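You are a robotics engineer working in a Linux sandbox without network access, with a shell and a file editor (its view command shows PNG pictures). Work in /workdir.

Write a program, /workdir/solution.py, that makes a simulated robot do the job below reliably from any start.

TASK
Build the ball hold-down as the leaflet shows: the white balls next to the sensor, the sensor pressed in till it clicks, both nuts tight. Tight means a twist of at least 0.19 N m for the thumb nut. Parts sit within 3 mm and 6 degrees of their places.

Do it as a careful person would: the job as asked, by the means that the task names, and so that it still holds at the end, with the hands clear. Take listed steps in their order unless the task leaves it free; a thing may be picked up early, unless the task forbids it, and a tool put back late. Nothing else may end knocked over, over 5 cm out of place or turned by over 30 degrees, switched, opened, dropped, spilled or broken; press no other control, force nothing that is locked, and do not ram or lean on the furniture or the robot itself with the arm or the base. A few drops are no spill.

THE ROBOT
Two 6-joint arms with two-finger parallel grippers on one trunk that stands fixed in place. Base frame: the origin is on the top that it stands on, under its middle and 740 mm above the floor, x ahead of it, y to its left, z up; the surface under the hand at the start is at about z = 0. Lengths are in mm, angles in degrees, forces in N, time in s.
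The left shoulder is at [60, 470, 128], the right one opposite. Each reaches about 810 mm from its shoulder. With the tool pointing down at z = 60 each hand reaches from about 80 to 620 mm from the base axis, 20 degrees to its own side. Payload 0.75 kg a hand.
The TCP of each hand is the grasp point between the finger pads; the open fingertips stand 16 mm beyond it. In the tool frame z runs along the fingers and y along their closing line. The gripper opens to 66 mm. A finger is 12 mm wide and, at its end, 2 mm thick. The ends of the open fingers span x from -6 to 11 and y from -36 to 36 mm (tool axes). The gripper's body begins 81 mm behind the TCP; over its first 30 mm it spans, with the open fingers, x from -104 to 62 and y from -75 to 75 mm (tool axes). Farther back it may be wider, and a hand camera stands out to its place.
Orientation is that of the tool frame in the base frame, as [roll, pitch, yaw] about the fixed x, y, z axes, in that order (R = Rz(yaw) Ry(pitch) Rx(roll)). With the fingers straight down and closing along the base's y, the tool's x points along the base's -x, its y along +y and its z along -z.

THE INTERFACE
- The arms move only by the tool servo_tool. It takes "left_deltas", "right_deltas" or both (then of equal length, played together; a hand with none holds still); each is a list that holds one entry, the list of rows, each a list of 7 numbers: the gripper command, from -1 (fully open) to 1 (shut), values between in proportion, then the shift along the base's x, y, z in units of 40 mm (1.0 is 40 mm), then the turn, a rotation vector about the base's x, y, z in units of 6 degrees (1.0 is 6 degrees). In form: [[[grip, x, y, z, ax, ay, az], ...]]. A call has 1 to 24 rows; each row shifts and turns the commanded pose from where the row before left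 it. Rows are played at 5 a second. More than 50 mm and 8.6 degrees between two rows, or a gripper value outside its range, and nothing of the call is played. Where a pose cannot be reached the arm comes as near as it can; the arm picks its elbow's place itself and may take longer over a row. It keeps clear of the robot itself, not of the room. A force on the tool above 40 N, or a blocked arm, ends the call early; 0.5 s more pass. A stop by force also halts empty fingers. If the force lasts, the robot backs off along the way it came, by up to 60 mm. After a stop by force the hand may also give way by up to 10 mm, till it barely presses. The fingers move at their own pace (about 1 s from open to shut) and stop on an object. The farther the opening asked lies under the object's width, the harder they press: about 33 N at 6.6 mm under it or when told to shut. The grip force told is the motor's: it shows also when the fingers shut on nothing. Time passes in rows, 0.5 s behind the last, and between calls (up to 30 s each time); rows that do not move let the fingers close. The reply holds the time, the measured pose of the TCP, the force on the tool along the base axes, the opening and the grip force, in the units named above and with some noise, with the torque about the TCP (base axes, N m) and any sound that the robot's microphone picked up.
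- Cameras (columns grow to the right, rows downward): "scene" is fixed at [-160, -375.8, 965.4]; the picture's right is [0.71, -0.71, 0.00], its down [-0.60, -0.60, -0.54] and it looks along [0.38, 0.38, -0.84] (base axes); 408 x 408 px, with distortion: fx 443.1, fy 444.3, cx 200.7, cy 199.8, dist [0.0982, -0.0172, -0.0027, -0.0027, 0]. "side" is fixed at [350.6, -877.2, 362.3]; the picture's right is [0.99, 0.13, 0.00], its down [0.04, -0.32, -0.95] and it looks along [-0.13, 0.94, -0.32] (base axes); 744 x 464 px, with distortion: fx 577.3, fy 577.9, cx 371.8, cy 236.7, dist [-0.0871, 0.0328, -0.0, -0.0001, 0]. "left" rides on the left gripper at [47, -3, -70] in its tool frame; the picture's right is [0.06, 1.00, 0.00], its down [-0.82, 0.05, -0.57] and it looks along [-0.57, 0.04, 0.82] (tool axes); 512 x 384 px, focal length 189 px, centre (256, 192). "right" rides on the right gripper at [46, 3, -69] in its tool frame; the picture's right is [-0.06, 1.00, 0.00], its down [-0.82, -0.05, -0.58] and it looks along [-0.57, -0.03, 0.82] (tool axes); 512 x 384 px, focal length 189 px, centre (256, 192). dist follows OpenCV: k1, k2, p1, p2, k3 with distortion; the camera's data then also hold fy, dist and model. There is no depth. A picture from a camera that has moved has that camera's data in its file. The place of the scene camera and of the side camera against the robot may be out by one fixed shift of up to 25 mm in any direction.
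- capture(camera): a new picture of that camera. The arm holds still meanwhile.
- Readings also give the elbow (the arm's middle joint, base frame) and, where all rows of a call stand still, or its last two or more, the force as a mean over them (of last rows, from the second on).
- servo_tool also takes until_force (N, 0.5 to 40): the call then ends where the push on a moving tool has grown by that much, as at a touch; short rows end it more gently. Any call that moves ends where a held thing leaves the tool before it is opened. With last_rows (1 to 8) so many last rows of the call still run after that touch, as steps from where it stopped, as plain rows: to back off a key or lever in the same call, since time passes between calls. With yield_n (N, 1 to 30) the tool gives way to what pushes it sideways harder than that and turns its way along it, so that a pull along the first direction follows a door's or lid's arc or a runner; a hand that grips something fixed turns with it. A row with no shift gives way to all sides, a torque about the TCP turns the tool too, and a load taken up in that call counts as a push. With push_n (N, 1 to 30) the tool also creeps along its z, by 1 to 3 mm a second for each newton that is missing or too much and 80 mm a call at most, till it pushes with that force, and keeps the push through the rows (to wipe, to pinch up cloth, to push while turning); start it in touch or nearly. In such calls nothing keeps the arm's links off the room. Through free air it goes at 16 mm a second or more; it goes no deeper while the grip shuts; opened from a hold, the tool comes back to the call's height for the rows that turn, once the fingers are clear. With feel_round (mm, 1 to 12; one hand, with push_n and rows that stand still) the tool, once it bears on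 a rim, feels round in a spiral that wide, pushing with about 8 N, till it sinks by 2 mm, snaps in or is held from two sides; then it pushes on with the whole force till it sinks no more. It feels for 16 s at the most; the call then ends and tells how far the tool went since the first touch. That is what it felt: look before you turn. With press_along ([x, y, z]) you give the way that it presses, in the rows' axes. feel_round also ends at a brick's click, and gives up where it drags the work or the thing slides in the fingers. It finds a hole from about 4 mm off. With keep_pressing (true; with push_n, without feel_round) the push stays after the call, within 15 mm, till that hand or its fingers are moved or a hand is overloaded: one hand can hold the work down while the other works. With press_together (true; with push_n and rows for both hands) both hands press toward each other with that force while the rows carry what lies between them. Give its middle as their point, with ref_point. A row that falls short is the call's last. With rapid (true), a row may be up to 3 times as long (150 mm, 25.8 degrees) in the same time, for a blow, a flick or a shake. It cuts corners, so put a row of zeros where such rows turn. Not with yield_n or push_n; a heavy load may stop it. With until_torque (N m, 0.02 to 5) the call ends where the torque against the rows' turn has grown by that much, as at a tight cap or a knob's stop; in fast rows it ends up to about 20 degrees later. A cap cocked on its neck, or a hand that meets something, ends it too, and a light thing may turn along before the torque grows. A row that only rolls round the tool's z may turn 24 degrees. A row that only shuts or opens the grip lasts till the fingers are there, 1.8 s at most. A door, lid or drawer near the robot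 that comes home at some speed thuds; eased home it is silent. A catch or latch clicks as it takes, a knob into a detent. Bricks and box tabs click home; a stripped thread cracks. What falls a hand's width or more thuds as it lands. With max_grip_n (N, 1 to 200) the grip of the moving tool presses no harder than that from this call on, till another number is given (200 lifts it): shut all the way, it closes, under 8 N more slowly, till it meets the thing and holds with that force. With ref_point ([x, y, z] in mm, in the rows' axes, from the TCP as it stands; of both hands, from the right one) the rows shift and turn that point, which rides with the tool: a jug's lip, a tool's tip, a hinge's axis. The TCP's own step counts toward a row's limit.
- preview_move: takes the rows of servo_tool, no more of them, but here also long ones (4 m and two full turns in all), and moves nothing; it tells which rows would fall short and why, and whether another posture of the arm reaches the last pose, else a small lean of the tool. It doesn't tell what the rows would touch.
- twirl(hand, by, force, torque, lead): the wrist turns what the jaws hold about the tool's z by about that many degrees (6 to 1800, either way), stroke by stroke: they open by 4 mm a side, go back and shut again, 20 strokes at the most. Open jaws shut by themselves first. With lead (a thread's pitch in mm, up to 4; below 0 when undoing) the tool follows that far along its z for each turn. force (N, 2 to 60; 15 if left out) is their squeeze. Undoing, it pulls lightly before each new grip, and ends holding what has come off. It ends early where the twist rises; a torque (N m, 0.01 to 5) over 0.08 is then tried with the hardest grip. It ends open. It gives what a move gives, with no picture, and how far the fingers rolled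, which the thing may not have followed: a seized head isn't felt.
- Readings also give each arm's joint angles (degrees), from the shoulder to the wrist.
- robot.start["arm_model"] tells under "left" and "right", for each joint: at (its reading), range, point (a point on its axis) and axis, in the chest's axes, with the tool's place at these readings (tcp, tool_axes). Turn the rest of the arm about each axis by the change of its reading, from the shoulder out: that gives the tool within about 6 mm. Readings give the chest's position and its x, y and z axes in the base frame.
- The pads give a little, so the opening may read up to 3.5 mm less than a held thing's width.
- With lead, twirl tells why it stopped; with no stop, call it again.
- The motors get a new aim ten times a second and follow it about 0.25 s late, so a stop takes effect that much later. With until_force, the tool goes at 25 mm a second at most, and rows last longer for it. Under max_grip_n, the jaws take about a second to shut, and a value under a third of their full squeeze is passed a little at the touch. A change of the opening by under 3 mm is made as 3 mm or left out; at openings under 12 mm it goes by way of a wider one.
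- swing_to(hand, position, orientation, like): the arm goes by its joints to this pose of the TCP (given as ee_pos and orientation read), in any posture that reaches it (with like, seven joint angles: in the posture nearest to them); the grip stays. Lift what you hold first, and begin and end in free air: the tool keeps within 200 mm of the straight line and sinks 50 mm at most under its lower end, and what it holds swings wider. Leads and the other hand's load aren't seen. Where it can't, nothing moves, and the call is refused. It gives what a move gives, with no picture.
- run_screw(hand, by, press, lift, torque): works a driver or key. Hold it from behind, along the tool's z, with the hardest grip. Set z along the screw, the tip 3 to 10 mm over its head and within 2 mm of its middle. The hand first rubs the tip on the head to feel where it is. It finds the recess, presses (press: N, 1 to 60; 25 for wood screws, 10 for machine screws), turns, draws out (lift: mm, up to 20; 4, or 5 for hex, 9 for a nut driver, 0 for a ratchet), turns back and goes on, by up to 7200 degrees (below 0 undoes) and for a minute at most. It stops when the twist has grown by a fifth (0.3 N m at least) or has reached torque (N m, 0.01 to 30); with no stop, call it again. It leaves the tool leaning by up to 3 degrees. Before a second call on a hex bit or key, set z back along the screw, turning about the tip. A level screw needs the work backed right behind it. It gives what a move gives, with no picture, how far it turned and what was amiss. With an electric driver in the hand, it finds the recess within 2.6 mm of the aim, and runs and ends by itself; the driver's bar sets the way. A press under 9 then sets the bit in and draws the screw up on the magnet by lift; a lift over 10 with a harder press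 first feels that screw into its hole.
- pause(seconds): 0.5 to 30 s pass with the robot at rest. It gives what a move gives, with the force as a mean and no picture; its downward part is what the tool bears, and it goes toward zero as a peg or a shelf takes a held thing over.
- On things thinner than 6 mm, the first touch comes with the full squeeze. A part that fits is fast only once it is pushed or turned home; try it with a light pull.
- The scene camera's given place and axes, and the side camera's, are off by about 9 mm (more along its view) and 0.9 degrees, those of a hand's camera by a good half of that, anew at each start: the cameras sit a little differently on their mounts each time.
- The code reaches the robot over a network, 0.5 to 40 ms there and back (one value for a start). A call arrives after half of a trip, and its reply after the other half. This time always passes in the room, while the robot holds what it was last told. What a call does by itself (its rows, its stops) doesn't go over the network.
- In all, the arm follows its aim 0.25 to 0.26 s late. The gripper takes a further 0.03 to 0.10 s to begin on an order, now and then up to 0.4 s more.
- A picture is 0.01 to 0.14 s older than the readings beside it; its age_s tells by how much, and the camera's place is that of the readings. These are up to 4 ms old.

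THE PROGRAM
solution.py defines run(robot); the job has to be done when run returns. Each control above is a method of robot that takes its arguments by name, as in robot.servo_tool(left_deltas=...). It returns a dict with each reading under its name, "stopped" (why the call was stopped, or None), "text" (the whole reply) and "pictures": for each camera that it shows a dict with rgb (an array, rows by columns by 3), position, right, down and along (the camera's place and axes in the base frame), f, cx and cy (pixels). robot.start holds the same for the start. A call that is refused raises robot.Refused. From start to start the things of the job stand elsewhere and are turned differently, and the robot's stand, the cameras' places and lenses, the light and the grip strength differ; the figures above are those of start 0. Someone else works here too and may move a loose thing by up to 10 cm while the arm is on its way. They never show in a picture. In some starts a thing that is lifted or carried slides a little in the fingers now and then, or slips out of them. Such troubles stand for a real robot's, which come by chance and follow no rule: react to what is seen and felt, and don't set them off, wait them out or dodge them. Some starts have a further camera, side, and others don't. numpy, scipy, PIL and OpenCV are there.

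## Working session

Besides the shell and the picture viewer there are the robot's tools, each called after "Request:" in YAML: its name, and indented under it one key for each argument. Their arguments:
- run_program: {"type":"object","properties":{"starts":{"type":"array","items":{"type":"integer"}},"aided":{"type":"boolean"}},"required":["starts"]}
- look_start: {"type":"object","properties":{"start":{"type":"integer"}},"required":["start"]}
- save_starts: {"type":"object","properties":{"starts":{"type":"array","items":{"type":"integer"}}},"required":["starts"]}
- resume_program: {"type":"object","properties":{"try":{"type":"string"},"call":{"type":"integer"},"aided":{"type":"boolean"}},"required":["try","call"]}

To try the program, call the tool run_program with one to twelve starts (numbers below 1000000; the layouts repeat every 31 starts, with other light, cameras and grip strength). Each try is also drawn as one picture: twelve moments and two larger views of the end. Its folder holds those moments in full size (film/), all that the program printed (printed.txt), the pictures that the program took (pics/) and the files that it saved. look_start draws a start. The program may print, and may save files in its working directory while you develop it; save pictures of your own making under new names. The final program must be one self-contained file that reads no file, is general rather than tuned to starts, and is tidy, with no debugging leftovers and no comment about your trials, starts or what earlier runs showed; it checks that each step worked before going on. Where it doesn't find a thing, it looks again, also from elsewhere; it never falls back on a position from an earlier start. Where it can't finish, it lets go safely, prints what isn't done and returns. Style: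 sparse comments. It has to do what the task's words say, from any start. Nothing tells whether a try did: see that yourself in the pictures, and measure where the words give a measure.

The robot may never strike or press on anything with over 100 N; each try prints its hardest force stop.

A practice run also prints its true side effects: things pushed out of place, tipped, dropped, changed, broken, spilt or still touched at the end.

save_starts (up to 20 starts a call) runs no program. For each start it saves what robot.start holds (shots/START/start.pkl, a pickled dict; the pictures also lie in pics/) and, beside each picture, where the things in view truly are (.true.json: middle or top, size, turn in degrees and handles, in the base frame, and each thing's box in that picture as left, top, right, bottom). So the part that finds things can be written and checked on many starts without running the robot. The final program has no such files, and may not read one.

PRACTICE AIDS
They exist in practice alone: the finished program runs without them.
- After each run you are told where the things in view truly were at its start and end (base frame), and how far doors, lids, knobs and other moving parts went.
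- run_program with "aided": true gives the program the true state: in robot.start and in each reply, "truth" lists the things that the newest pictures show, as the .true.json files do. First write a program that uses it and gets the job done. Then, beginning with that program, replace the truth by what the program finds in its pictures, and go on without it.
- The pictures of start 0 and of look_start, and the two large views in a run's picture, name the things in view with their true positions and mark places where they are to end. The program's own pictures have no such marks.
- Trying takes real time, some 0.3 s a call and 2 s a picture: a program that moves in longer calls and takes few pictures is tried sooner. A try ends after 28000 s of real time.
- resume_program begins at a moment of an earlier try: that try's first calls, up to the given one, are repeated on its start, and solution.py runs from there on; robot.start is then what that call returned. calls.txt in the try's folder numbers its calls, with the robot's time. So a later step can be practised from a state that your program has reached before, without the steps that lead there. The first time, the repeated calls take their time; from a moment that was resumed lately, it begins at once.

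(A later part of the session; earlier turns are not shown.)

```bash
cd /workdir; cat src/m6_handle.py
```

```text
# ---------------------------------------------------------------- picking up and putting down

YAWS = np.arange(-180, 180, 10) * DEG
BOTH_WAYS = np.array([0, np.pi])
SIDES = np.array([0, -10, 10, -20, 20]) * DEG
HOVER = 50.
TIPS_BELOW = {"cup": 5.5, "steel": 6., "white": 6., "nut": 3., "sensor": 5., "cover": 8.}


@dataclass
class Goal:
    """Where a part's origin is to go, and the yaws that it may have there."""
    p: np.ndarray
    ignore: tuple
    yaws: np.ndarray = None
    tilts: tuple = (0, 10, 20, 30, -12, -22, -32)
    lying: bool = False
    place: np.ndarray = None
    hover: float = HOVER


@dataclass
class Plan:
    cost: float
    arm: Arm = None
    thing: Thing = None
    goal: Goal = None
    seat: np.ndarray = None
    pick: np.ndarray = None
    places: np.ndarray = None


def seat_for(kind, tilt):
    """Where in the tool's frame a part's origin is gripped."""
    lean = np.sin(tilt)
    return np.array([2.5 + 4 * lean, 0, FINGERTIP - (TIPS_BELOW[kind] - (5.5 - 4 * abs(lean)) * abs(lean)) / np.cos(tilt)])


def fan(yaws, tilts, sides=0.):
    return attitude(*lattice(*map(np.atleast_1d, (yaws, tilts, sides))).T)


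def styles(thing, goal):
    """Ways to carry a part to a goal: its seat in the hand, the attitudes for picking, those for placing."""
    kind = thing.kind
    if kind in BALLS:
        tilts = np.array([0, 15, 30, 42, -15]) * DEG
        yield seat_for(kind, 0.), fan(YAWS[::2], tilts), fan(YAWS[::2], tilts)
    elif thing.upright:
        for tilt in np.array(goal.tilts) * DEG:
            picks = thing.yaw + BOTH_WAYS if kind == "cover" else YAWS
            yield seat_for(kind, tilt), fan(picks, tilt), fan(YAWS if goal.yaws is None else goal.yaws, tilt)
    elif goal.lying:
        for way, tilt in lattice(BOTH_WAYS, np.array([0, 20, -20]) * DEG):
            yield seat_for(kind, tilt), fan(thing.yaw + way, tilt, SIDES), fan(goal.yaws + way, tilt)
    else:
        for way, tilt in [(0, t * DEG) for t in (40, 45, 50, 55)] + [(np.pi, -t * DEG) for t in (45, 40, 35)]:
            yield seat_for(kind, 0.), fan(thing.yaw + way, tilt, SIDES), fan(YAWS, tilt - np.sign(tilt) * np.pi / 2)


class Hands(Bench):
    """Carries parts about. held is the part in the busy arm's hand, with its pose in the tool's frame."""
    held = plan = None

    def stance(self, arm, p, attitudes, seat, opening, ignore, hover=HOVER):
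        """The cost and the attitude of the best way to have the seat at p."""
        heights = np.array([0, 12, hover])[:, None, None] * UP
        q = arm.ik(p - attitudes @ seat + heights, np.broadcast_to(attitudes, (3,) + attitudes.shape))
        possible = arm.allowed(q).all(0)
        if not possible.any():
            return np.inf, None
        q, attitudes = q[:, possible], attitudes[possible]
        clear = self.room.clearance(arm, q, gripper_cloud(opening), ignore).min(0)
        tilt = np.arccos(np.clip(-attitudes[:, 2, 2], -1, 1)) / DEG
        stretch = np.maximum(50 - (q[1, :, 2] - arm.crank) / DEG, 0)
        cost = .15 * tilt + 30 / np.maximum(clear, .1) + .4 * stretch + 2 * abs(q[0, :, 3]) + .6 * abs(q[0, :, 5]) ** 2
        cost += sum(10 * (abs(q[0] - bad).max(-1) < 15 * DEG) for bad in arm.mishaps)
        cost[clear < 1] = np.inf
        return cost.min(), attitudes[cost.argmin()] if np.isfinite(cost.min()) else None

    def pick_stance(self, arm, thing, attitudes, seat):
        ignore = (thing, "table", "tray") if thing.kind in BALLS and thing.p[2] > 18 else (thing, "table")
        return self.stance(arm, thing.p, attitudes, seat, WIDTH[thing.kind] + 13, ignore)

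    def place_stance(self, arm, kind, goal, attitudes, seat):
        return self.stance(arm, goal.p, attitudes, seat, WIDTH[kind] + 7, goal.ignore, goal.hover)

    def best_plan(self, things, goals, arms=None):
        best, known = Plan(np.inf), {}
        for arm, thing in product(arms or self.arms, things):
            for i, goal in enumerate(goals):
                for j, (seat, picks, places) in enumerate(styles(thing, goal)):
                    key = arm, i, j, thing.upright, thing.kind == "cover" and thing
                    if key not in known:
                        known[key] = self.place_stance(arm, thing.kind, goal, places, seat)[0]
                    cost = known[key] + 2 * (arm is not self.busy) + 3 * (thing.trust < 2)
                    if cost < best.cost:
                        key = arm, thing, j
                        if key not in known:
                            known[key] = self.pick_stance(arm, thing, picks, seat)
                        if cost + known[key][0] < best.cost:
                            best = Plan(cost + known[key][0], arm, thing, goal, seat, known[key][1], places)
        return best

    def check_hold(self):
        if not self.busy.holds(self.held.kind):
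            raise Trouble("the %s is not in the hand" % NAMES[self.held.kind])

    def inspect_hold(self, view):
        """Measures how the part sits between the fingers."""
        p, R = view.tool
        held = Thing(self.held.kind, p + R @ self.held.p, R @ self.held.R)
        end_on = held.kind == "cup" and (view.C - held.p) @ held.R[:, 2] > np.cos(21 * DEG) * norm(view.C - held.p)

        def refit(slide, pivot, play):
            start = Thing(held.kind, held.p + slide * R[:, 2], exp_rot(pivot * DEG * R[:, 1]) @ held.R)
            return fit_thing(view, start, lambda x: (start.p + R @ x[:3], exp_rot(R @ x[3:]) @ start.R),
                             [2.5, 1, 1.5, .004, play, .01], (10, 6, 3, 2, 1.5))

        thing, fit = refit(0, 0, .004 if end_on else .08)
        mark("hand", x=fit.x, support=fit.support, held=vars(self.held))  #dev
        if fit.support < .65:
            thing, fit = max((refit(*start, .08) for start in product((0, 6), (0, -20, 20, -40, 40))),
                             key=lambda found: found[0].score)
            log("refit", fit.support, (thing.p - held.p) @ R, np.arccos(thing.R[2, 2]) / DEG, truths(held.kind))  #dev
        if fit.support < .6:
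            raise Trouble("the %s is not seen between the fingers" % NAMES[held.kind])
        self.held = Thing(held.kind, (thing.p - p) @ R, R.T @ thing.R)
        if thing.R[2, 2] < np.cos(18 * DEG):
            raise Trouble("the %s has turned between the fingers" % NAMES[held.kind])
        if held.kind == "nut" and self.held.p[2] > FINGERTIP + 1:
            raise Trouble("the nut hangs by its edge")

    def righted(self, R, share=1.):
        """The attitude near R in which the held part stands straight, or that share of the way there."""
        axis = R @ self.held.R[:, 2]
        return R @ turn(1, share * np.arctan2((np.cross(axis, UP) * R[..., 1]).sum(-1), axis[..., 2]))

    def sight(self, arm, q, thing):
        """A close picture of a loose part, and the part as that shows it."""
        expected = thing.p
        view = self.look_from(arm, q)
        self.room.update(view)
        close, fit = fit_standing(view, thing, (8, 5, 3, 2, 1.5), 4.)
        mark("close", kind=thing.kind, upright=thing.upright, p=close.p, was=thing.p, support=fit.support)  #dev
        if fit.support > .5 and looks_like(view, close) and norm((close.p - expected)[:2]) < 20:
            return view, close
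        if norm(thing.p - expected) < 5:
            self.room.forget(thing)
        raise Trouble("the %s is not where it was seen" % NAMES[thing.kind])

    def pinpoint(self, arm, q, thing):
        """Measures a part from q. A ball, on the table or the tray, takes two pictures to tell which."""
        rolled = [q + np.eye(6)[5] * angle for angle in (-1.1, 1.1) if thing.kind in BALLS]
        rolled = [r for r in rolled if arm.allowed(r) and self.room.clearance(arm, r, gripper_cloud(OPEN)) > 12]
        sights = [self.sight(arm, pose, thing) for pose in sorted(rolled, key=lambda r: abs(r[5] - arm.q[5]))[:1] + [q]]

        def doubt(z):
            spots = [view.ground(view.project(close.p), z) for view, close in sights]
            return norm(spots[0] - spots[-1]) + .2 * abs(z - sights[-1][1].p[2])

        low = HEIGHT[thing.kind] if thing.upright else LYING_HEIGHT
        view, close = sights[-1]
        mark("level", kind=thing.kind, doubts=[doubt(low), doubt(ON_TRAY)], count=len(sights))  #dev
        if thing.kind in BALLS:
            level = min(low, ON_TRAY, key=doubt)
        else:
            level = low + TRAY_TOP * self.room.on_tray(view.ground(view.project(close.p), low + TRAY_TOP))
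        thing.p, thing.R = view.ground(view.project(close.p), level), close.R

    def pick(self, plan):
        """Looks at the part from above, then takes it. Gives False if what it sees calls for a new plan."""
        arm, thing, R, name = plan.arm, plan.thing, plan.pick, NAMES[plan.thing.kind]
        arm.opening, planned = OPEN, replace(thing)
        self.pinpoint(arm, arm.ik(thing.p - R @ plan.seat + HOVER * UP, R), thing)
        turned = wrap(thing.yaw - planned.yaw)
        turned = wrap(2 * turned) / 2 if thing.kind == "cover" else turned * (not thing.upright)
        R = turn(2, turned) @ R
        if abs(turned) > 25 * DEG or thing.upright != planned.upright or self.pick_stance(arm, thing, R[None], plan.seat)[1] is None:
            return False
        p = thing.p - R @ plan.seat
        arm.opening = WIDTH[thing.kind] + 13
        arm.reach(p + (thing.posts()[0][2] - thing.p[2] + 12) * UP, R, 3.)
        arm.mishaps.append(arm.ik(p, R))
        if not arm.reach(p, R, 1.8):
            raise Trouble("the fingers did not get down to the %s" % name)
        there, axes = arm.pose()
        arm.grip(0.)
        if not arm.holds(thing.kind):
            arm.grip(WIDTH[thing.kind] + 13)
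            raise Trouble("the fingers missed the %s" % name)
        arm.mishaps.pop()
        self.room.forget(thing)
        self.held, self.plan = Thing(thing.kind, (thing.p - there) @ axes * [1, 0, 1], axes.T @ thing.R), plan
        arm.line(p + HOVER * UP, R)
        self.check_hold()
        return True

    def carry(self, plan):
        """Brings the held part over its goal, and gives the tool's attitude for it."""
        arm, held = plan.arm, self.held
        cost, R = self.place_stance(arm, held.kind, plan.goal, plan.places, held.p)
        if not np.isfinite(cost):
            raise Trouble("there is no room to put the %s down" % NAMES[held.kind])
        self.travel(arm, arm.ik(plan.goal.p - R @ held.p + plan.goal.hover * UP, R), held.world(BULK[held.kind]))
        self.check_hold()
        return R

    def let_go(self, spare=7., lift=HOVER):
        self.busy.grip(max(self.busy.width, WIDTH[self.held.kind]) + spare)
        self.held = None
        self.lift(self.busy, lift)

    def set_down(self, plan):
        arm, R = plan.arm, self.carry(plan)
        p = plan.goal.p - R @ self.held.p
        arm.reach(p + 9 * UP, R, 3.)
        arm.line(p - 4 * UP, R, 5., touching=True)
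        thing = Thing(self.held.kind, plan.goal.p, R @ self.held.R, trust=2)
        thing.R = turn(2, thing.yaw) @ (LYING if plan.goal.lying else np.eye(3))
        self.let_go(14.)
        self.room.things.append(thing)

    def empty_hand(self):
        """Raises the busy hand, and stands what it still holds on a free spot of the table."""
        arm, plan = self.busy, self.plan
        self.lift(arm, max(0., 100 - arm.pose()[0][2]))
        if self.held:
            arm.grip(0.)
        if self.held and arm.holds(self.held.kind):
            kind = self.held.kind
            shares = [0.] if plan.goal.lying or kind in BALLS else [1., .6, .3]
            for share, spot in product(shares, self.free_spots(kind, arm.pose()[0])[:25]):
                goal = Goal(at(spot, LYING_HEIGHT) if plan.goal.lying else spot, ("table",), lying=plan.goal.lying)
                places = self.righted(plan.places, share)
                if np.isfinite(self.place_stance(arm, kind, goal, places, self.held.p)[0]):
                    return self.set_down(replace(plan, goal=goal, places=places))
            raise Trouble("there is no free spot for the %s" % NAMES[kind])
        self.held = None
        arm.grip(OPEN)

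    def free_spots(self, kind, near, ignore=None):
        """Places with room for a part, the roomiest and nearest first."""
        X = lattice(np.arange(110, 471, 30), np.arange(-420, 421, 30), [HEIGHT[kind]])
        room = self.room.distance(X[:, None] * [1, 1, 0] + 8 * UP, (ignore, "table"))
        wanted = 120 if kind == "cover" else 42
        cost = norm(X - near) / 60 + 300 / np.maximum(room - wanted + 12, 1)
        return X[room > wanted][np.argsort(cost[room > wanted])]

    def staging(self, thing, goals):
        """A plan that puts a part down where, or turned so that, it can be taken to one of the goals."""
        best = Plan(np.inf)
        spots = self.free_spots(thing.kind, (thing.p + 2 * goals[0].p) / 3 if thing.upright else thing.p, thing)
        for count, spot in enumerate(spots[:60]):
            for yaw in YAWS[18::3] if thing.kind == "cover" else [0.]:
                first = self.best_plan([thing], [Goal(spot, ("table",), yaw + BOTH_WAYS if thing.kind == "cover" else None)])
                if first.cost < best.cost:
                    first.cost += self.best_plan([Thing(thing.kind, spot, turn(2, yaw), trust=2)], goals).cost
                    best = min(best, first, key=lambda plan: plan.cost)
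            if best.arm and count >= 5:
                break
        if not best.arm and not thing.upright:
            for spot in spots[:8]:
                yaws = self.arms[int(spot[1] < 0)].bearing(spot) + np.array([-115, 115]) * DEG
                plan = self.best_plan([thing], [Goal(at(spot, LYING_HEIGHT), ("table",), yaws, lying=True)])
                best = min(best, plan, key=lambda plan: plan.cost)
        return best

    def fetch(self, kind, goals):
        """Ends with a part of this kind in a hand that can take it to one of the goals. Gives that plan."""
        for _ in range(6):
            things = [thing for thing in self.room.things if thing.kind == kind]
            if not things:
                raise DeadEnd("no %s is in sight" % NAMES[kind])
            plan = self.best_plan([thing for thing in things if thing.upright], goals)
            if plan.arm:
                if self.pick(plan):
                    return plan
                continue
            plan = min((self.staging(thing, goals) for thing in things), key=lambda plan: plan.cost)
            if not plan.arm:
                for thing in things:
                    self.room.update(self.overlook(thing.p, 180.))
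                break
            log("relay", kind, plan.arm.name, plan.thing.p, plan.goal.p, plan.goal.lying)  #dev
            if self.pick(plan):
                self.set_down(plan)
        raise DeadEnd("the %s cannot be brought to its place" % NAMES[kind])
```

```bash
cd /workdir; cat src/m7_job.py
```

```text
# ---------------------------------------------------------------- building the parts in

PLACES = {"cup": HOLES + 5 * UP, "steel": HOLES[:4] - 3 * UP, "white": HOLES[4:] - 3 * UP,
          "sensor": [SOCKET + 10 * UP], "cover": [29 * UP], "nut": STUDS + 32 * UP}
BALL_DROP = 20.
STUD_MOUTH = 36.5


class Fitter(Hands):
    """Takes the held part from above its place into it."""
    sensor_clicked = False

    def take_aim(self, plan, R, height):
        """Looks at the carrier and the held part from just above the goal. Gives the carrier as seen."""
        for lift in (height, height + 45):
            plan.arm.reach(self.room.carrier.world(plan.goal.place) - R @ self.held.p + lift * UP, R, 4.)
            view = plan.arm.capture()
            self.check_hold()
            carrier = self.room.follow_carrier(view, self.held)
            if carrier:
                if self.held.kind not in BALLS:
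                    self.inspect_hold(view)
                return carrier
        raise Trouble("the carrier is not where it was")

    def tip_in(self, arm, R, foot, mouth, depth):
        """Tips the held part so that one edge of its foot dips into a hole, slides it to the wall and rights it."""
        high = np.cross(R[:, 1], UP)
        high *= np.sign(high @ (mouth - arm.shoulder))
        tipped = exp_rot(np.cross(high, UP) * 8 * DEG) @ R
        start = mouth + 2.5 * high
        arm.reach(start + 6 * UP - tipped @ foot, tipped, 2.5)
        arm.aim(foot, start, 1.)
        path = [arm.meant]
        for p, axes, pace in ((start - 3 * UP, tipped, 3.), (mouth - 2.5 * high - 6 * UP, tipped, 3.),
                              (mouth - 9 * UP, R, 4.), (mouth - (depth + 2) * UP, R, 4.)):
            path += list(arm.paced(arm.straight(path[-1], p - axes @ foot, axes), pace))
        arm.follow(path[1:], touching=True)
        log("in", arm.point(foot) - mouth)  #dev
        return (mouth - arm.point(foot))[2] > .5 * depth

    def work_down(self, arm, R, foot, mouth, depth, circles=0):
        """Lowers the held part from the mouth by about depth. Where it is held up, it circles under a light push."""
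        arm.reach(mouth + 3.5 * UP - R @ foot, R, 1.5)
        arm.aim(foot, mouth, .6)
        sunk, stalls = (mouth - arm.point(foot))[2], 0
        p, R = arm.fk(arm.meant)
        mouth_meant = p + R @ foot + sunk * UP
        trail = [arm.point(foot) - mouth]  #dev
        while sunk < depth - 2.5 and stalls < circles + 2:
            level = mouth_meant - min(max(sunk, -1) + (7 if stalls == 1 else 5), depth + 4) * UP
            path = list(arm.paced(arm.straight(arm.meant, level - R @ foot, R), 3.))
            for a in np.arange(1, 17) * np.pi / 8 if stalls > 1 else []:
                radius = 1.6 * stalls * min(1, a, 6.4 - a)
                turned = turn(2, .4 * DEG * radius * np.sin(2 * a)) @ R
                path.append(arm.ik(level + radius * turn(2, a)[:, 0] - turned @ foot, turned))
            arm.follow(path, touching=True)
            self.check_hold()
            before, sunk = max(sunk, -1), (mouth - arm.point(foot))[2]
            stalls = stalls + 1 if sunk < before + 1.5 else 0
            trail.append(arm.point(foot) - mouth)  #dev
        log("down", self.held.kind, *np.array(trail) @ R * [1, 1, -1])  #dev
        return sunk >= depth - 4.5

    def fit_cup(self, plan, R):
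        for _ in range(4):
            mouth = self.take_aim(plan, R, 26.).world(at(plan.goal.place, 0))
            if self.tip_in(plan.arm, self.righted(R), self.held.world([0, 0, -17]), mouth, 12.):
                return self.let_go()
        raise Trouble("the cup does not go in")

    def fit_ball(self, plan, R):
        """Lowers the ball until the cup's rim centres it, and lets it slip from the fingers."""
        arm = plan.arm
        over = self.take_aim(plan, R, BALL_DROP + 18).world(plan.goal.place + BALL_DROP * UP)
        arm.reach(over + 4 * UP - R @ self.held.p, R, 2.)
        arm.aim(self.held.p, over, 1.)
        p, R = arm.fk(arm.meant)
        arm.line(p + (over - arm.point(self.held.p) - 2 * UP)[2] * UP, R, 3., touching=True)
        self.check_hold()
        log("drop", arm.point(self.held.p) - over)  #dev
        self.let_go(4.)

    def fit_sensor(self, plan, R):
        arm = plan.arm
        arm.clicked = False
        for _ in range(5):
            mouth = self.take_aim(plan, R, 28.).world(SOCKET)
            if self.work_down(arm, self.righted(R), self.held.world([0, 0, -28]), mouth, 14., 2):
                for push in (15, 22):
                    if not arm.clicked:
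                        arm.press(push)
                        log("pressed", push, arm.point(self.held.world([0, 0, -28])) - mouth, arm.clicked)  #dev
                self.sensor_clicked = arm.clicked
                return self.let_go(7., plan.goal.hover)
        raise Trouble("the sensor does not go in")

    def click_sensor_home(self):
        """Presses on the sensor's top with shut fingers, unless it has clicked already."""
        tips = seat_for("sensor", 0.) + TIPS_BELOW["sensor"] * UP
        for push in (20, 26, 30):
            if self.sensor_clicked:
                return
            top = self.room.carrier.world(SOCKET + 20 * UP)
            stances = {arm: self.stance(arm, top + 4 * UP, fan(YAWS, 0.), tips, 0., ("fitted",), 30.) for arm in self.arms}
            arm = min(self.arms, key=lambda arm: stances[arm][0])
            cost, R = stances[arm]
            if not np.isfinite(cost):
                break
            arm.opening, arm.clicked = OPEN, False
            carrier = self.room.follow_carrier(self.look_from(arm, arm.ik(top + 30 * UP - R @ tips, R)))
            top = carrier.world(SOCKET + 20 * UP) if carrier else top
            arm.grip(4.)
            arm.reach(top + 8 * UP - R @ tips, R)
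            arm.aim(tips, top)
            arm.line(top - R @ tips, R, 4., touching=True)
            arm.press(push)
            log("pushed", push, arm.point(tips) - top, arm.clicked)  #dev
            self.sensor_clicked = arm.clicked
            self.lift(arm, HOVER)
        if not self.sensor_clicked:
            print("not done: the sensor was not heard to click")

    def fit_cover(self, plan, R):
        for _ in range(5):
            carrier = self.take_aim(plan, R, 32.)
            yaw = Frame(carrier.p, carrier.yaw).facing(Thing("cover", None, R @ self.held.R).yaw).yaw
            R = turn(2, yaw) @ self.held.R.T
            if self.work_down(plan.arm, R, self.held.world([0, 0, -15]), carrier.world(STUD_MOUTH * UP), 20.5, 2):
                return self.let_go(12., plan.goal.hover)
        raise Trouble("the cover does not go onto the studs")

    def fit_nut(self, plan, R):
        for probe in ((0, 0), (0, 0), (1.3, 0), (-1.3, 0), (0, 1.3), (0, -1.3)):
            mouth = self.take_aim(plan, R, 18.).world(at(plan.goal.place, STUD_MOUTH)) + R @ at(probe, 0)
            if self.work_down(plan.arm, self.righted(R), self.held.world([0, 0, -7]), mouth, 10.5):
                return self.let_go(12., plan.goal.hover)
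        raise Trouble("the nut does not go onto the stud")


# ---------------------------------------------------------------- the nuts

ON_AXIS, ON_PADS = np.array([0., 0., 13.]), np.array([2.5, 0., 12.5])
NUT_OPENING = 36.
SEATED_NUT, LOOSE_NUT = PLATE_TOP + 26, PLATE_TOP + 32.5
ROLL_FRICTION = .04
FREE, SNUG, TIGHT, AMPLY_TIGHT = .075, .09, .22, .26


class Screwer(Fitter):
    """Turns a nut down stroke by stroke with the wrist. Twists are in N m."""

    def above(self, arm, p, roll):
        return np.r_[arm.ik(p + ON_AXIS, attitude(0.))[:5], roll]

    def sweep(self, arm, p):
        """The first and the last roll of the longest stroke that this arm has room for round a nut at p."""
        rolls = np.arange(-150, 151, 10) * DEG
        poses = np.array([self.above(arm, p, roll) for roll in rolls])
        clear = self.room.clearance(arm, poses, gripper_cloud(NUT_OPENING), ("plate", "studs", "fitted")) > 5
        clear &= arm.allowed(poses) & arm.allowed(self.above(arm, p + 24 * UP, 0.))
        runs = [run for run in np.split(rolls, np.flatnonzero(np.diff(clear)) + 1) if clear[rolls == run[0]]]
        run = max(runs, key=len, default=[0.])
        return run[0], run[-1]

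    def grasp_nut(self, arm, nut, seat):
        """Centres the open fingers on a nut on its stud and shuts them. Keeps the nut's place up to date."""
        for _ in range(3):
            view = arm.capture()
            self.room.follow_carrier(view)
            seen, fit = fit_standing(view, nut, (12, 8, 5, 3, 2, 1.5), 2.5)
            if fit.support < .45:
                raise Trouble("the nut is not seen on its stud")
            nut.p = view.ground(view.project(seen.p), np.clip(.6 * nut.p[2] + .4 * seen.p[2], SEATED_NUT, LOOSE_NUT))
            R = arm.fk(self.above(arm, nut.p, arm.meant[5]))[1]
            error = arm.point(seat) - nut.p
            if norm(error[:2]) > 3 or abs(error[2]) > 1.7 or arm.pose()[1][2, 2] > -np.cos(1.6 * DEG):
                arm.reach(nut.p - R @ seat, R, 1.7, 12.)
            if norm(error) < 8 and abs(arm.point(seat) - nut.p)[2] < 3:
                break
        arm.aim(seat, nut.p)
        arm.grip(0.)
        if not arm.holds("nut"):
            raise Trouble("the fingers miss the nut")

    def run_down(self, arm, last):
        """Turns the nut until the stroke ends. Tells whether it went freely all the way."""
        start, width, eased = arm.pose()[0], arm.width, arm.meant[5] + 6 * DEG
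        for roll in np.linspace(eased, last, 2 + int((last - eased) / (76 * DEG))):
            free = arm.roll(roll, 8., holding=True, **({} if roll == eased else {"until_torque": .07}))
            if not free or arm.twist > FREE + ROLL_FRICTION or width - arm.width > 1 or norm(arm.pose()[0] - start) > 5.5:
                return False
        return True

    def draw_up(self, arm):
        """Turns the nut on in small steps, until the fingers have slipped over a ridge. Gives the twist that it took."""
        twists, best, start = [0.], 0., arm.pose()[0]
        while len(twists) < (13 if best > SNUG else 6) and norm(arm.pose()[0] - start) < 4 and arm.holds("nut"):
            arm.roll(arm.meant[5] + 3 * DEG, holding=True)
            twists.append(arm.twist - ROLL_FRICTION)
            best = max(best, np.mean(twists[-2:]))
            if best > TIGHT and np.mean(twists[-2:]) < best - .07:
                break
        log("twists", *("%.2f" % t for t in twists[1:]), "best %.3f" % best, truths("nut"))  #dev
        return best

    def make_tight(self, arm, nut, roll):
        """Draws the nut up with fresh grips. Gives the greatest twist that it took."""
        best = 0.
        for count in range(6):
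            arm.roll(roll + 7 * count * DEG)
            self.grasp_nut(arm, nut, ON_PADS)
            best = max(best, self.draw_up(arm))
            arm.grip(NUT_OPENING)
            if best < SNUG or best > AMPLY_TIGHT or (best > TIGHT and count >= 2):
                break
        return best

    def screw_down(self, part):
        """Gives the twist that the nut took in the end."""
        nut = part.placed(self.room.carrier)
        sweeps = {arm: self.sweep(arm, at(nut.p, SEATED_NUT)) for arm in self.arms}
        arm = max(self.arms, key=lambda arm: np.ptp(sweeps[arm]) - norm(nut.p - arm.shoulder) / 300)
        first, last = sweeps[arm]
        if last - first < 75 * DEG:
            raise Trouble("there is no room to turn the nut")
        arm.opening = NUT_OPENING
        self.travel(arm, self.above(arm, nut.p + 24 * UP, first))
        nut = part.placed(self.room.carrier) if self.room.follow_carrier(arm.capture()) else nut
        for _ in range(4 + int(20 * np.pi / (last - first))):
            self.grasp_nut(arm, nut, ON_AXIS)
            free = self.run_down(arm, last)
            log("stroke", arm.name, "%.0f..%.0f z %.1f" % (first / DEG, arm.q[5] / DEG, nut.p[2]), arm.point(ON_AXIS) - nut.p, "T %.2f" % arm.twist, arm.width, truths("carrier"))  #dev
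            nut.p[2] -= (arm.q[5] - first) / (2 * np.pi)
            part.p[2] = nut.p[2] - PLATE_TOP
            arm.grip(NUT_OPENING)
            twist = 0. if free else self.make_tight(arm, nut, np.clip(arm.meant[5] - 30 * DEG, first, last - 72 * DEG))
            if twist > SNUG:
                self.lift(arm, HOVER)
                if nut.p[2] > SEATED_NUT + 3.5:
                    raise Trouble("the nut sticks above its seat")
                return twist
            arm.roll(first)
        raise Trouble("the nut does not come down to its seat")


# ---------------------------------------------------------------- the job

class Job(Screwer):
    def vacant(self, kind):
        taken = [thing.p for thing in self.room.fitted if thing.kind == kind]
        return [place for place in PLACES[kind] if all(norm((p - place)[:2]) > 1 for p in taken)]

    def lacking(self, kind):
        return sum(thing.kind == kind for thing in self.room.things) < len(self.vacant(kind))

    def confirm(self, view, kind, place):
        """Counts a part as built in if the picture shows it in its place."""
        part = Thing(kind, np.array(place), np.eye(3))
        self.room.fitted.append(part)
        carrier = self.room.follow_carrier(view)
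        if not (carrier and sits_there(view, Thing(kind, carrier.world(place), carrier.R))):
            self.room.fitted.remove(part)
        return part in self.room.fitted

    def take_stock(self, kind, near, roll):
        """Finds the carrier and the parts of this kind again, beginning near a point."""
        self.room.update(self.overlook(at(near, 0), 240., roll))
        view = self.find_carrier_again()
        for place in self.vacant(kind):
            self.confirm(view, kind, place)
        self.room.update(view)
        for spot in sorted(SEARCH_SPOTS, key=lambda spot: norm(spot - near)):
            if self.lacking(kind):
                self.room.update(self.overlook(spot, 240., roll))

    def goals(self, kind):
        wishes = {"cup": dict(ignore=("plate",)),
                  "sensor": dict(ignore=("plate",), hover=33., tilts=(0, 10, 20, -12)),
                  "cover": dict(ignore=("plate", "fitted"), hover=35., yaws=self.room.carrier.yaw + BOTH_WAYS),
                  "nut": dict(ignore=("plate", "studs"), hover=24., tilts=(0, 10, 20, -12, -22))}.get(kind, dict(ignore=("plate", "fitted")))
        rise = BALL_DROP * UP * (kind in BALLS)
        return [Goal(self.room.carrier.world(place + rise), place=place, **wishes) for place in self.vacant(kind)]

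    def fill(self, kind):
        """Builds in all parts of a kind."""
        install = {"cup": self.fit_cup, "sensor": self.fit_sensor, "cover": self.fit_cover,
                   "nut": self.fit_nut}.get(kind, self.fit_ball)
        upset, rolls = self.lacking(kind), [0., 1.3, -1.3]
        for _ in range(len(PLACES[kind]) + 10):
            try:
                if upset:
                    near = self.busy.pose()[0]
                    self.empty_hand()
                    self.take_stock(kind, near, rolls[0])
                if self.vacant(kind):
                    plan = self.fetch(kind, self.goals(kind))
                    mark("fetched", kind=kind, arm=plan.arm.name, place=plan.goal.place, state=dump_state(self))  #dev
                    install(plan, self.carry(plan))
                    if not self.confirm(plan.arm.capture(), kind, plan.goal.place):
                        raise Trouble("the %s is not seen in its place" % NAMES[kind])
                if not self.vacant(kind):
                    return
                upset = False
            except Trouble as trouble:
                print(trouble)
                log("TROUBLE", trouble, self.busy.name, self.busy.pose()[0], self.busy.width, self.busy.reply["stopped"])  #dev
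                mark("trouble", text=str(trouble), state=dump_state(self))  #dev
                upset, rolls = True, rolls[isinstance(trouble, DeadEnd):]
                if not rolls:
                    break
        raise Trouble("gave up on the %s" % NAMES[kind])

    def tighten(self, nut):
        for _ in range(4):
            try:
                if self.screw_down(nut) > TIGHT:
                    return True
            except Trouble as trouble:
                print(trouble)
                log("TROUBLE", trouble, self.busy.name, self.busy.pose()[0], self.busy.width, self.busy.reply["stopped"])  #dev
                self.busy.grip(NUT_OPENING)
                self.lift(self.busy, HOVER)
                self.find_carrier_again()
        return False

    def tighten_nuts(self):
        if not all([self.tighten(thing) for thing in self.room.fitted[::-1] if thing.kind == "nut"]):
            raise Trouble("a nut did not take the full twist")

    def steps(self):
        return [("finding the carrier", self.set_up),
                ("the cups", partial(self.fill, "cup")),
                ("the steel balls", partial(self.fill, "steel")),
                ("the white balls", partial(self.fill, "white")),
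                ("the sensor", partial(self.fill, "sensor")),
                ("pressing the sensor home", self.click_sensor_home),
                ("the cover", partial(self.fill, "cover")),
                ("the nuts", partial(self.fill, "nut")),
                ("tightening the nuts", self.tighten_nuts)]

    def stand_clear(self):
        self.empty_hand()
        for arm in sorted(self.arms, key=lambda arm: arm is not self.busy):
            self.travel(arm, self.home(arm))


def run(robot):
    job = Job(robot)
    steps = job.steps()
    try:
        while steps:
            steps[0][1]()
            mark("state", kind=steps[0][0], state=dump_state(job))  #dev
            log(steps[0][0], truths("carrier"))  #dev
            steps.pop(0)
    except (Trouble, robot.Refused) as trouble:
        print(trouble)
    try:
        job.stand_clear()
    except (Trouble, robot.Refused) as trouble:
        print("not done: standing clear,", trouble)
    print("not done: " + ", ".join(name for name, _ in steps) if steps else "all steps gone through")
```

```bash
cd /workdir; cat src/m5_setup.py src/dev.py; cat build.sh
```

```text
# ---------------------------------------------------------------- getting to know the place

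SEARCH_SPOTS = lattice([80, 240, 400, 560], np.linspace(-475, 475, 6), [0])


class Bench:
    """The two arms and what they have seen."""

    def __init__(self, robot):
        self.arms = [Arm(robot, "left"), Arm(robot, "right")]
        self.room = Room()
        self.busy = None

    def home(self, arm):
        p = np.array([270., 450 * arm.side, 260.])
        return arm.ik(p, attitude(-arm.side * np.pi / 2))

    def travel(self, arm, goal, load=None):
        if self.busy not in (None, arm):
            self.travel(self.busy, self.home(self.busy))
        self.busy = arm
        cloud = gripper_cloud(arm.opening)
        cloud = cloud if load is None else np.vstack([cloud, load])
        for _ in range(3):
            if arm.follow(arm.paced(self.room.route(arm, goal, cloud))):
                return
            if load is not None:
                break
        raise Trouble("the %s arm was stopped on its way" % arm.name)

    def lift(self, arm, height):
        p, R = arm.pose()
        for share in (1., .6, .3):
            if arm.allowed(arm.ik(p + share * height * UP, R)):
                return arm.line(p + share * height * UP, R)

    def look_from(self, arm, q):
        self.travel(arm, q)
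        return arm.capture()

    def survey(self, arm, x):
        views = []
        for y in (450, 310, 170, 40):
            q = arm.ik(np.array([x, y * arm.side, 260.]), attitude(-arm.side * np.pi / 2))
            if arm.allowed(q):
                views.append(self.look_from(arm, q))
        return views

    def viewpoints(self, arm, target, distances):
        """Joint angles with which the hand's camera has the target in plain view."""
        yaw, tilt, side, distance = lattice(np.arange(-90, 91, 30), [-15, 5, 25], [-18, 0, 18], distances).T
        R = attitude(arm.bearing(target) + yaw * DEG, tilt * DEG, side * DEG)
        offset = arm.mount[0] + distance[:, None] * [-.12, 0, 1]
        q = arm.ik(target - np.einsum("nij,nj->ni", R, offset), R)
        q = q[arm.allowed(q)]
        return q[self.room.clearance(arm, q, gripper_cloud(OPEN)) > 45] if len(q) else q

    def varied_views(self, arm, target, count):
        q, chosen = self.viewpoints(arm, target, [200, 290]), []
        while len(chosen) < min(count, len(q)):
            spread = norm((q[:, None] - np.array(chosen or [q.mean(0)])) * [1, 2, 1.5, 1.5, 1.5, .6])
            chosen.append(q[spread.min(1).argmax()])
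        return [self.look_from(arm, q) for q in sorted(chosen, key=lambda q: q[5] * arm.side)]

    def overlook(self, target, distance, roll=0.):
        """A picture of the target from as straight above as may be; failing that, from where the hand is."""
        choices = []
        for arm in self.arms:
            for q in self.viewpoints(arm, target, [distance]):
                tilt = np.arccos(-arm.fk(q)[1][2, 2])
                choices.append((tilt + .15 * abs(q[5] - roll) + .25 * (arm is not self.busy), arm, q))
        if not choices:
            return self.busy.capture()
        _, arm, q = min(choices, key=lambda choice: choice[0])
        arm.opening = OPEN
        return self.look_from(arm, q)

    def find_carrier_again(self):
        """Gives a picture of the carrier from above."""
        for distance, roll in ((220., 0.), (220., .5), (290., 1.), (290., -1.), (220., -.5)):
            before = self.room.carrier.origin
            view = self.overlook(before, distance, roll)
            if self.room.follow_carrier(view, reach=160.) and norm(self.room.carrier.origin - before) < 20:
                return view
        raise Trouble("the carrier is not in sight")

    def get_bearings(self, x):
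        """Looks over the table and calibrates both arms on the carrier. Gives the pictures, if they agree."""
        left, right = self.arms
        self.travel(left, self.home(left))
        views = self.survey(right, x) + self.survey(left, x)
        score, carrier = max(map(spot_plate, views), key=lambda found: found[0])
        if score < .1:
            return None
        self.room.carrier = carrier
        foot = max(self.room.leaflet.origin[0], carrier.world(rectangle(106, 53))[:, 0].max() + 20)
        self.room.leaflet = Frame(np.array([foot, 0., 0.]))
        for arm in self.arms:
            views += self.varied_views(arm, carrier.origin, 7)
        frames = [spot_plate(view)[1] for view in views]
        sightings = [frame and plate_sighting(view, frame.facing(carrier.yaw)) for view, frame in zip(views, frames)]
        sightings = [sighting for sighting in sightings if sighting]
        if min(sum(sighting[0].arm is arm for sighting in sightings) for arm in self.arms) < 3:
            return None
        corrections, self.room.carrier, misfit = calibrate(self.arms, sightings, carrier)
        log("cal", len(misfit), np.percentile(misfit, [50, 85, 100]))  #dev
        if np.percentile(misfit, 85) > 3:
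            return None
        for arm, correction in zip(self.arms, corrections):
            arm.recalibrate(correction)
        return views

    def set_up(self):
        views = self.get_bearings(270.) or self.get_bearings(230.) or self.get_bearings(290.)
        if not views:
            raise Trouble("the carrier is not seen well enough")
        for view in views:
            view.place()
        self.room.carrier = toward_bracket(self.room.carrier, views)
        self.room.leaflet = spot_leaflet(views, self.room.carrier) or self.room.leaflet
        for view in views:
            self.room.follow_tray(view)
        for view in views:
            self.room.update(view)

# ================================================================ dev harness
import pickle as _pk, time as _time, traceback as _tb
np.set_printoptions(suppress=True, linewidth=200, precision=1)
def _pack(r):
    r = dict(r); r.pop('text', None) if len(r.get('text', '')) < 0 else None
    r['pictures'] = {k: {**p, 'rgb': cv2.imencode('.png', p['rgb'])[1]} for k, p in (r.get('pictures') or {}).items()}
    return r
class Proxy:
    def __init__(s, robot):
        global mark; mark = s.mark
        s._r = robot; s.start = robot.start; s.Refused = robot.Refused; s.log = [('start', {}, _pack(robot.start))]; s.n = globals().get("CALL0", 0); s.truth = robot.start.get('truth')
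    def __getattr__(s, name):
        if name.startswith('_'): raise AttributeError(name)
        def call(**k):
            r = getattr(s._r, name)(**k); s.n += 1; s.log.append((name, k, _pack(r)))
            if r.get('truth'): s.truth = r['truth']
            return r
        return call
    def mark(s, tag, **k): s.log.append(('mark', dict(tag=tag, n=s.n, **k), {}))
    def save(s): _pk.dump(s.log, open('log.pkl', 'wb'))
def dump_state(b):
    th = lambda t: dict(vars(t)); fr = lambda f: (f.origin, f.yaw)
    return _pk.loads(_pk.dumps(dict(arms=[{k: v for k, v in vars(a).items() if k not in ('robot', 'reply')} for a in b.arms], busy=b.busy and b.busy.name, held=b.held and th(b.held),
        leaflet=fr(b.room.leaflet), carrier=fr(b.room.carrier), tray=b.room.tray and fr(b.room.tray), brown=b.room.brown, boxes=b.room.box_fronts, things=[th(t) for t in b.room.things], fitted=[th(t) for t in b.room.fitted])))
def load_state(robot, s):
    b = Job.__new__(Job); b.arms = []; b.room = Room()
    for d in s['arms']:
        a = Arm.__new__(Arm); a.mishaps = []; vars(a).update(d); a.robot = robot; b.arms.append(a)
    b.busy = {a.name: a for a in b.arms}.get(s['busy']); b.held = s['held'] and Thing(**s['held'])
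    b.room.leaflet = Frame(*s['leaflet']); b.room.carrier = Frame(*s['carrier']); b.room.tray = Frame(*s['tray']) if 'brown' in s and s['tray'] else None; b.room.brown = s.get('brown', b.room.brown); b.room.box_fronts = s.get('boxes', b.room.box_fronts)
    b.room.things = [Thing(**t) for t in s['things']]; b.room.fitted = [Thing(**t) for t in s['fitted']]
    return b
def short(r): return {k: (np.round(v, 2).tolist() if not isinstance(v, (str, type(None))) else v) for k, v in r.items() if k not in ('pictures', 'truth', 'text') and not any(w in k for w in ('joint', 'elbow', 'chest', 'ee_pos', 'orient'))}
def said(r): return ' | '.join(l for l in r['text'].split('\n') if not l.startswith(('left_', 'right_', 'chest', 'clock')))[:400]
def tr(robot, *names): print('  truth', [(t['name'], t['centre'], t['yaw'], t['tilt']) for t in robot.truth or [] if any(n in t['name'] for n in names)])
def log(*a): print(' ', ROBOT.n, *a, file=open('log.txt', 'a'))
def truths(name): return ' '.join('[%d %d %d y%d t%d]' % (*t['centre'], t['yaw'], t['tilt']) for t in ROBOT.truth or [] if name in t['name'])
_run = run
def run(robot):
    global ROBOT, Job
    ROBOT = Proxy(robot)
    if 'STATE' in globals():
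        job = load_state(ROBOT, STATE); job.sensor_clicked = True; rest = job.steps()[FIRST_STEP:]; job.steps = lambda: rest; Job = lambda robot: job
    try: _run(ROBOT)
    except Exception: _tb.print_exc()
    finally: ROBOT.save()
#!/bin/bash
# usage: build.sh [tail files]; no args = final program (lines ending in #dev are dropped)
cd /workdir/src
if [ $# = 0 ]; then cat m[0-9]_*.py | grep -v '#dev$' > ../solution.py; else cat m[0-9]_*.py dev.py "$@" > ../solution.py; fi
python -m py_compile ../solution.py && wc -l ../solution.py
```

```bash
cd /workdir; cat src/m2_view.py
```

```text
# ---------------------------------------------------------------- pictures

FINGER_SHAPE = np.array([[-3, -.5, 17], [10, -.5, 17], [-3, 3.5, 17], [10, 3.5, 17],
                         [-18, 1, -66], [20, 1, -52], [-18, 56, -66], [20, 46, -52]], float)
PIXELS = lattice(np.arange(4, 512, 6), np.arange(4, 384, 6))


@dataclass
class Frame:
    """A place and a yaw on the table."""
    origin: np.ndarray
    yaw: float = 0.

    def world(self, local):
        return self.origin + np.asarray(local, float) @ turn(2, self.yaw).T

    def local(self, world):
        return (world - self.origin) @ turn(2, self.yaw)

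    def moved(self, x):
        return Frame(self.origin + [x[0], x[1], 0], self.yaw + x[2])

    def facing(self, yaw):
        return Frame(self.origin, yaw + wrap(2 * (self.yaw - yaw)) / 2)


class View:
    """A picture from a hand's camera, placed by its arm's calibration.

    Against the table's grey, light is the brightness, red the excess of red over blue, warm that as a share.
    """

    def __init__(self, picture, arm, reading):
        self.rgb = np.ascontiguousarray(picture["rgb"])
        self.f = picture["f"]
        self.centre = np.array([picture["cx"], picture["cy"]]) - .5
        self.arm, self.reading, self.width = arm, reading, arm.width
        self.place()
        spots = PIXELS[self.open_at(PIXELS) & (self.ray(PIXELS)[:, 2] < -.6)].astype(int)
        colours = self.rgb[spots[:, 1], spots[:, 0]] + 1.
        tint = np.log(colours[:, 0] / colours[:, 2])
        greys = colours[abs(tint - np.median(tint)) < .2]
        red, green, blue = cv2.split((self.rgb / np.percentile(greys, 45, axis=0)).astype(np.float32))
        self.light = .3 * red + .59 * green + .11 * blue
        self.red = red - blue
        self.warm = self.red / (red + blue + .15)

    def place(self):
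        self.tool = p, R = self.arm.fk(self.reading + self.arm.offset)
        self.C, self.R = p + R @ self.arm.mount[0], R @ self.arm.mount[1]
        hidden = np.zeros(self.rgb.shape[:2], np.uint8)
        for side in (-1, 1):
            finger = (FINGER_SHAPE + [0, self.width / 2, 0]) * [1, side, 1]
            outline = self.project(p + finger @ R.T)
            cv2.fillConvexPoly(hidden, cv2.convexHull(outline[np.isfinite(outline[:, 0])].astype(np.int32)), 1)
            u = int(np.clip(outline[0, 0] + 110 * side, 0, hidden.shape[1]))
            hidden[195:, slice(0, u) if side < 0 else slice(u, None)] = 1
        self.free = cv2.dilate(hidden, np.ones((7, 7), np.uint8)) == 0

    def project(self, X, camera=None):
        C, R = camera or (self.C, self.R)
        q = (X - C) @ R
        return np.where(q[..., 2:] > 10, self.centre + self.f * q[..., :2] / np.maximum(q[..., 2:], 10), np.nan)

    def ray(self, uv):
        uv = np.asarray(uv, float)
        d = np.concatenate([(uv - self.centre) / self.f, np.ones(uv.shape[:-1] + (1,))], -1) @ self.R.T
        return d / norm(d)[..., None]

    def ground(self, uv, z):
        d = self.ray(uv)
        return self.C + d * (z - self.C[2]) / np.minimum(d[..., 2:], -1e-3)

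    def open_at(self, uv):
        u, v = np.moveaxis(np.rint(np.nan_to_num(uv, nan=-1).clip(-1, 9999)).astype(int), -1, 0)
        rows, columns = self.free.shape
        inside = (u > 1) & (v > 1) & (u < columns - 2) & (v < rows - 2)
        return inside & self.free[np.clip(v, 0, rows - 1), np.clip(u, 0, columns - 1)]

    def sees(self, X):
        return self.open_at(self.project(X))

    def slant(self, X):
        return norm(X[..., :2] - self.C[:2]) / (self.C[2] - X[..., 2])

    def read(self, image, X):
        return sample(image, np.nan_to_num(self.project(X)))

    def chart(self, image, X):
        """The picture laid on a grid of points, and which of these are in sight."""
        uv = np.nan_to_num(self.project(X), nan=-9).clip(-9, 9999).astype(np.float32)
        return cv2.remap(image, uv[..., 0], uv[..., 1], cv2.INTER_LINEAR), self.open_at(uv)


def grid(x, y, z, step):
    xs, ys = np.arange(*x, step), np.arange(*y, step)
    return lattice(xs, ys, [z]).reshape(len(xs), len(ys), 3)


def sample(image, uv, order=1):
    return map_coordinates(image, [uv[..., 1], uv[..., 0]], order=order, mode="nearest", prefilter=False)


def blur(image, sigma):
    return cv2.GaussianBlur(image, (0, 0), sigma)


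def find_edges(image, uv, normals, span):
    """How far along each normal the image falls most steeply, and by how much."""
    s = np.arange(-span - 1, span + 1.01, .25)
    values = sample(image, uv[:, None] + s[:, None] * normals[:, None], 3)
    fall = values[:, :-4] - values[:, 4:]
    rows, best = np.arange(len(uv)), fall.argmax(1)
    k = np.clip(best, 1, fall.shape[1] - 2)
    a, b, c = fall[rows, k - 1], fall[rows, k], fall[rows, k + 1]
    return s[k + 2] + .25 * np.clip(.5 * (a - c) / (a - 2 * b + c - 1e-9), -1, 1), np.where(best == k, b, 0)


def hull_walk(uv):
    """Evenly spaced places round the hull of some points: two corners, the share of each, the normal."""
    valid = np.flatnonzero(np.isfinite(uv[:, 0]))
    if len(valid) < 3:
        return np.zeros(0, int), np.zeros(0, int), np.zeros((0, 1)), np.zeros((0, 2))
    first = valid[cv2.convexHull(uv[valid].astype(np.float32), returnPoints=False)[:, 0]]
    second = np.roll(first, -1)
    sides = uv[second] - uv[first]
    lengths = norm(sides) + 1e-9
    ends = np.cumsum(lengths)
    marks = np.arange(.5, ends[-1], min(2.5, ends[-1] / 24 + 1e-3))
    k = np.searchsorted(ends, marks)
    normals = sides[k, ::-1] * [1, -1] / lengths[k, None]
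    return first[k], second[k], 1 - ((ends[k] - marks) / lengths[k])[:, None], normals


@dataclass
class Fit:
    x: np.ndarray
    spread: np.ndarray
    matched: np.ndarray
    seen: np.ndarray
    total: np.ndarray

    @property
    def support(self):
        return self.matched.sum() / max(self.seen.sum(), 1)

    @property
    def exposure(self):
        return self.seen.sum() / max(self.total.sum(), 1)


def fit_outlines(view, shape, features, prior, spans, screens=()):
    """Fits convex outlines to edges. shape(x) gives each outline's points in the picture, and
    features for each an image that is higher inside it and the least fall that counts as an edge."""
    prior = np.array(prior, float)
    x = np.zeros(len(prior))
    for span in spans:
        outlines = shape(x)
        nudged = [shape(x + 1e-3 * step) for step in np.diag(prior)]
        gaps, slopes, strong, owner, total = [], [], [], [], []
        for i, (corners, (image, least)) in enumerate(zip(outlines, features)):
            a, b, t, n = hull_walk(corners)
            uv = corners[a] * (1 - t) + corners[b] * t
            keep = np.all([view.open_at(uv)] + [clear(uv) for clear in screens], axis=0)
            total.append(len(uv))
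            a, b, t, n, uv = a[keep], b[keep], t[keep], n[keep], uv[keep]
            gap, fall = find_edges(image, uv, n, span)
            gaps.append(gap)
            strong.append(fall > least)
            owner.append(np.full(len(uv), i))
            slopes.append(np.array([((o[i][a] * (1 - t) + o[i][b] * t - uv) * n).sum(1) for o in nudged]).T * 1e3)
        gaps, strong, owner = np.concatenate(gaps), np.concatenate(strong), np.concatenate(owner)
        J, step = np.nan_to_num(np.vstack(slopes)), np.zeros(len(x))
        for scale in np.geomspace(span, max(.3, span / 6), 6):
            w = strong / (1 + ((gaps - J @ step) / scale) ** 2) / max(.3, span / 6) ** 2
            information = J.T * w @ J + np.eye(len(x))
            step = np.linalg.solve(information, J.T @ (w * gaps) - x / prior)
        x = x + step * prior
    matched = strong & (abs(gaps - J @ step) < .54 * span)
    return Fit(x, np.linalg.inv(information) * np.outer(prior, prior), np.bincount(owner, matched, len(total)),
               np.bincount(owner, minlength=len(total)), np.array(total))


def best_match(chart, X, pattern, yaws):
    """The score and frame with which a pattern of weights lies best on a chart."""
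    best = 0., None
    for yaw in yaws:
        score = cv2.filter2D(chart, -1, pattern(yaw), borderType=cv2.BORDER_CONSTANT)
        cell = np.unravel_index(score.argmax(), score.shape)
        if score[cell] > best[0]:
            best = score[cell], Frame(X[cell].copy(), yaw)
    return best


def weights(parts):
    size = int(round(np.sqrt(len(parts[0][0]))))
    return sum(mask * weight / mask.sum() for mask, weight in parts).reshape(size, size).astype(np.float32)


def rectangle(half_length, half_width, z=0.):
    t = np.linspace(-1, 1, 9)
    return np.vstack([lattice(t * half_length, [-half_width, half_width], [z]),
                      lattice([-half_length, half_length], t[1:-1] * half_width, [z])])


# ---------------------------------------------------------------- the carrier, the leaflet and the tray

PLATE_TOP, STUD_TOP = 26., 61.
HOLES = lattice([-54, 0, 54], [-27, 27], [0])
STUDS = lattice([-94, 94], [0], [0])
SOCKET = np.array([128., 0., 0.])
PLATE = [rectangle(106, 53)] + [hole + ring(16.1, 0, 48) for hole in HOLES]
BRACKET = np.vstack([lattice([107, 141.5], [-16.6, 16.6], [-13, 0]), lattice([144.4], [-13.6, 13.6], [-13, 0])])
CHART_STEP = 4


@lru_cache(maxsize=None)
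def plate_pattern(yaw):
    reach = np.arange(-132, 133, CHART_STEP)
    X = lattice(reach, reach, [0]) @ turn(2, yaw)
    beyond = np.maximum(abs(X[:, 0]) - 106, abs(X[:, 1]) - 53)
    hole = norm(X[:, None] - HOLES).min(1)
    return weights([((beyond < -2) & (hole > 21), 1.), ((hole < 16) & (hole > 11), -.4),
                    ((beyond > 2) & (beyond < 12), -.6)])


def spot_plate(view):
    """Searches a picture for the carrier. Gives a score and a rough frame, either way round."""
    X = grid((-20, 600), (-420, 420), PLATE_TOP, CHART_STEP)
    light, seen = view.chart(blur(view.light, 1), X)
    seen &= view.slant(X) < 1.6
    return best_match(np.clip(np.log(light + .05), -.1, .35) * seen, X, plate_pattern, np.arange(0, 180, 4) * DEG)


def plate_sighting(view, carrier):
    """The camera's pose against the empty carrier, with the weight that it deserves."""
    C, R = carrier.local(view.C), turn(2, -carrier.yaw) @ view.R

    def camera(x):
        axes = R @ exp_rot(x[3:])
        return axes @ R.T @ C + x[:3], axes

    fit = fit_outlines(view, lambda x: [view.project(part, camera(x)) for part in PLATE],
                       [(view.light, .06)] + [(-view.light, .06)] * 6, [20] * 3 + [.1] * 3, (7, 4, 2.5, 1.5))
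    if fit.support < .7 or fit.exposure < .35 or fit.matched[1:].sum() < 60:
        return None
    spread = fit.spread + np.diag([.35] * 3 + [.002] * 3) ** 2
    return view, *camera(fit.x), np.linalg.cholesky(np.linalg.inv(spread))


def toward_bracket(carrier, views):
    """The carrier's frame, turned so that its x points to the black bracket."""
    patch = lattice([114, 120, 136, 142], [-13, 13], [0])
    shades = []
    for frame in (carrier, carrier.moved([0, 0, np.pi])):
        seen = [np.median(v.read(v.light, frame.world(patch))) for v in views if v.sees(frame.world(patch)).all()]
        shades.append(np.median(seen) if seen else .65)
    return carrier.moved([0, 0, np.pi * (shades[1] < shades[0])])


def calibrate(arms, sightings, carrier):
    """Fits the joints' offsets, the cameras' mounts and the carrier's place. Also gives each sighting's misfit."""
    prior = np.r_[np.tile([1.2 * DEG] + [.6 * DEG] * 2 + [2 * DEG] * 3 + [5] * 3 + [.4 * DEG] * 3, len(arms)), 50, 50, .2]
    C, R, weight = (np.array([s[i] for s in sightings]) for i in (1, 2, 3))
    readings = np.array([s[0].reading for s in sightings])

    def misfit(x):
        x = x * prior
        frame, error = carrier.moved(x[-3:]), np.zeros((len(sightings), 6))
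        for arm, y in zip(arms, x[:-3].reshape(-1, 12)):
            own = np.array([s[0].arm is arm for s in sightings])
            if own.any():
                p, T = arm.fk(readings[own] + y[:6])
                axes = turn(2, -frame.yaw) @ T @ arm.drawn_mount[1] @ exp_rot(y[9:])
                place = frame.local(p + T @ (arm.drawn_mount[0] + y[6:9]))
                error[own] = np.c_[place - np.einsum("nij,nj->ni", axes @ flip(R[own]), C[own]),
                                   log_rot(flip(R[own]) @ axes)]
        return np.einsum("nij,ni->nj", weight, error)

    x = least_squares(lambda x: np.r_[misfit(x).ravel(), x], np.zeros(len(prior))).x
    x = least_squares(lambda x: np.r_[misfit(x).ravel(), x], x, loss="soft_l1", f_scale=1.5, max_nfev=15).x
    return (x * prior)[:-3].reshape(-1, 12), carrier.moved((x * prior)[-3:]), np.sqrt((misfit(x) ** 2).mean(1))


def leaflet_pattern(yaw):
    reach = np.arange(-264, 265, CHART_STEP)
    x, y, _ = (lattice(reach, reach, [0]) @ turn(2, yaw)).T
    y = abs(y)
    return weights([((x > 0) & (x < 24) & (y < 210), 1.), ((x < 0) & (x > -24) & (y < 210), -.85),
                    ((x > 0) & (x < 24) & (y > 215) & (y < 260), -.15)])


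def spot_leaflet(views, carrier):
    """The middle and yaw of the leaflet's foot."""
    X = grid((330, 720), (-440, 440), 0, CHART_STEP)
    white, count = np.zeros(X.shape[:2], np.float32), np.zeros(X.shape[:2], np.float32)
    aside = (abs(carrier.local(X)[..., :2]) > [125, 72]).any(-1)
    for view in views:
        light, seen = view.chart(view.light, X)
        seen &= aside & (view.slant(X) < 2.2)
        white += seen * np.clip((light - 1.25) / .2, -1, 1)
        count += seen
    return best_match(white / np.maximum(count, 1), X, leaflet_pattern, np.arange(-24, 25, 2) * DEG)[1]



TRAY, TRAY_TOP = np.array([75., 50.]), 12.


@lru_cache(maxsize=None)
def tray_pattern(yaw):
    reach = np.arange(-108, 109, CHART_STEP)
    beyond = (abs(lattice(reach, reach, [0]) @ turn(2, yaw))[:, :2] - TRAY).max(1)
    return weights([(beyond < 0, .5), ((beyond < 0) & (beyond > -12), .5), ((beyond > 0) & (beyond < 12), -.5)])
```

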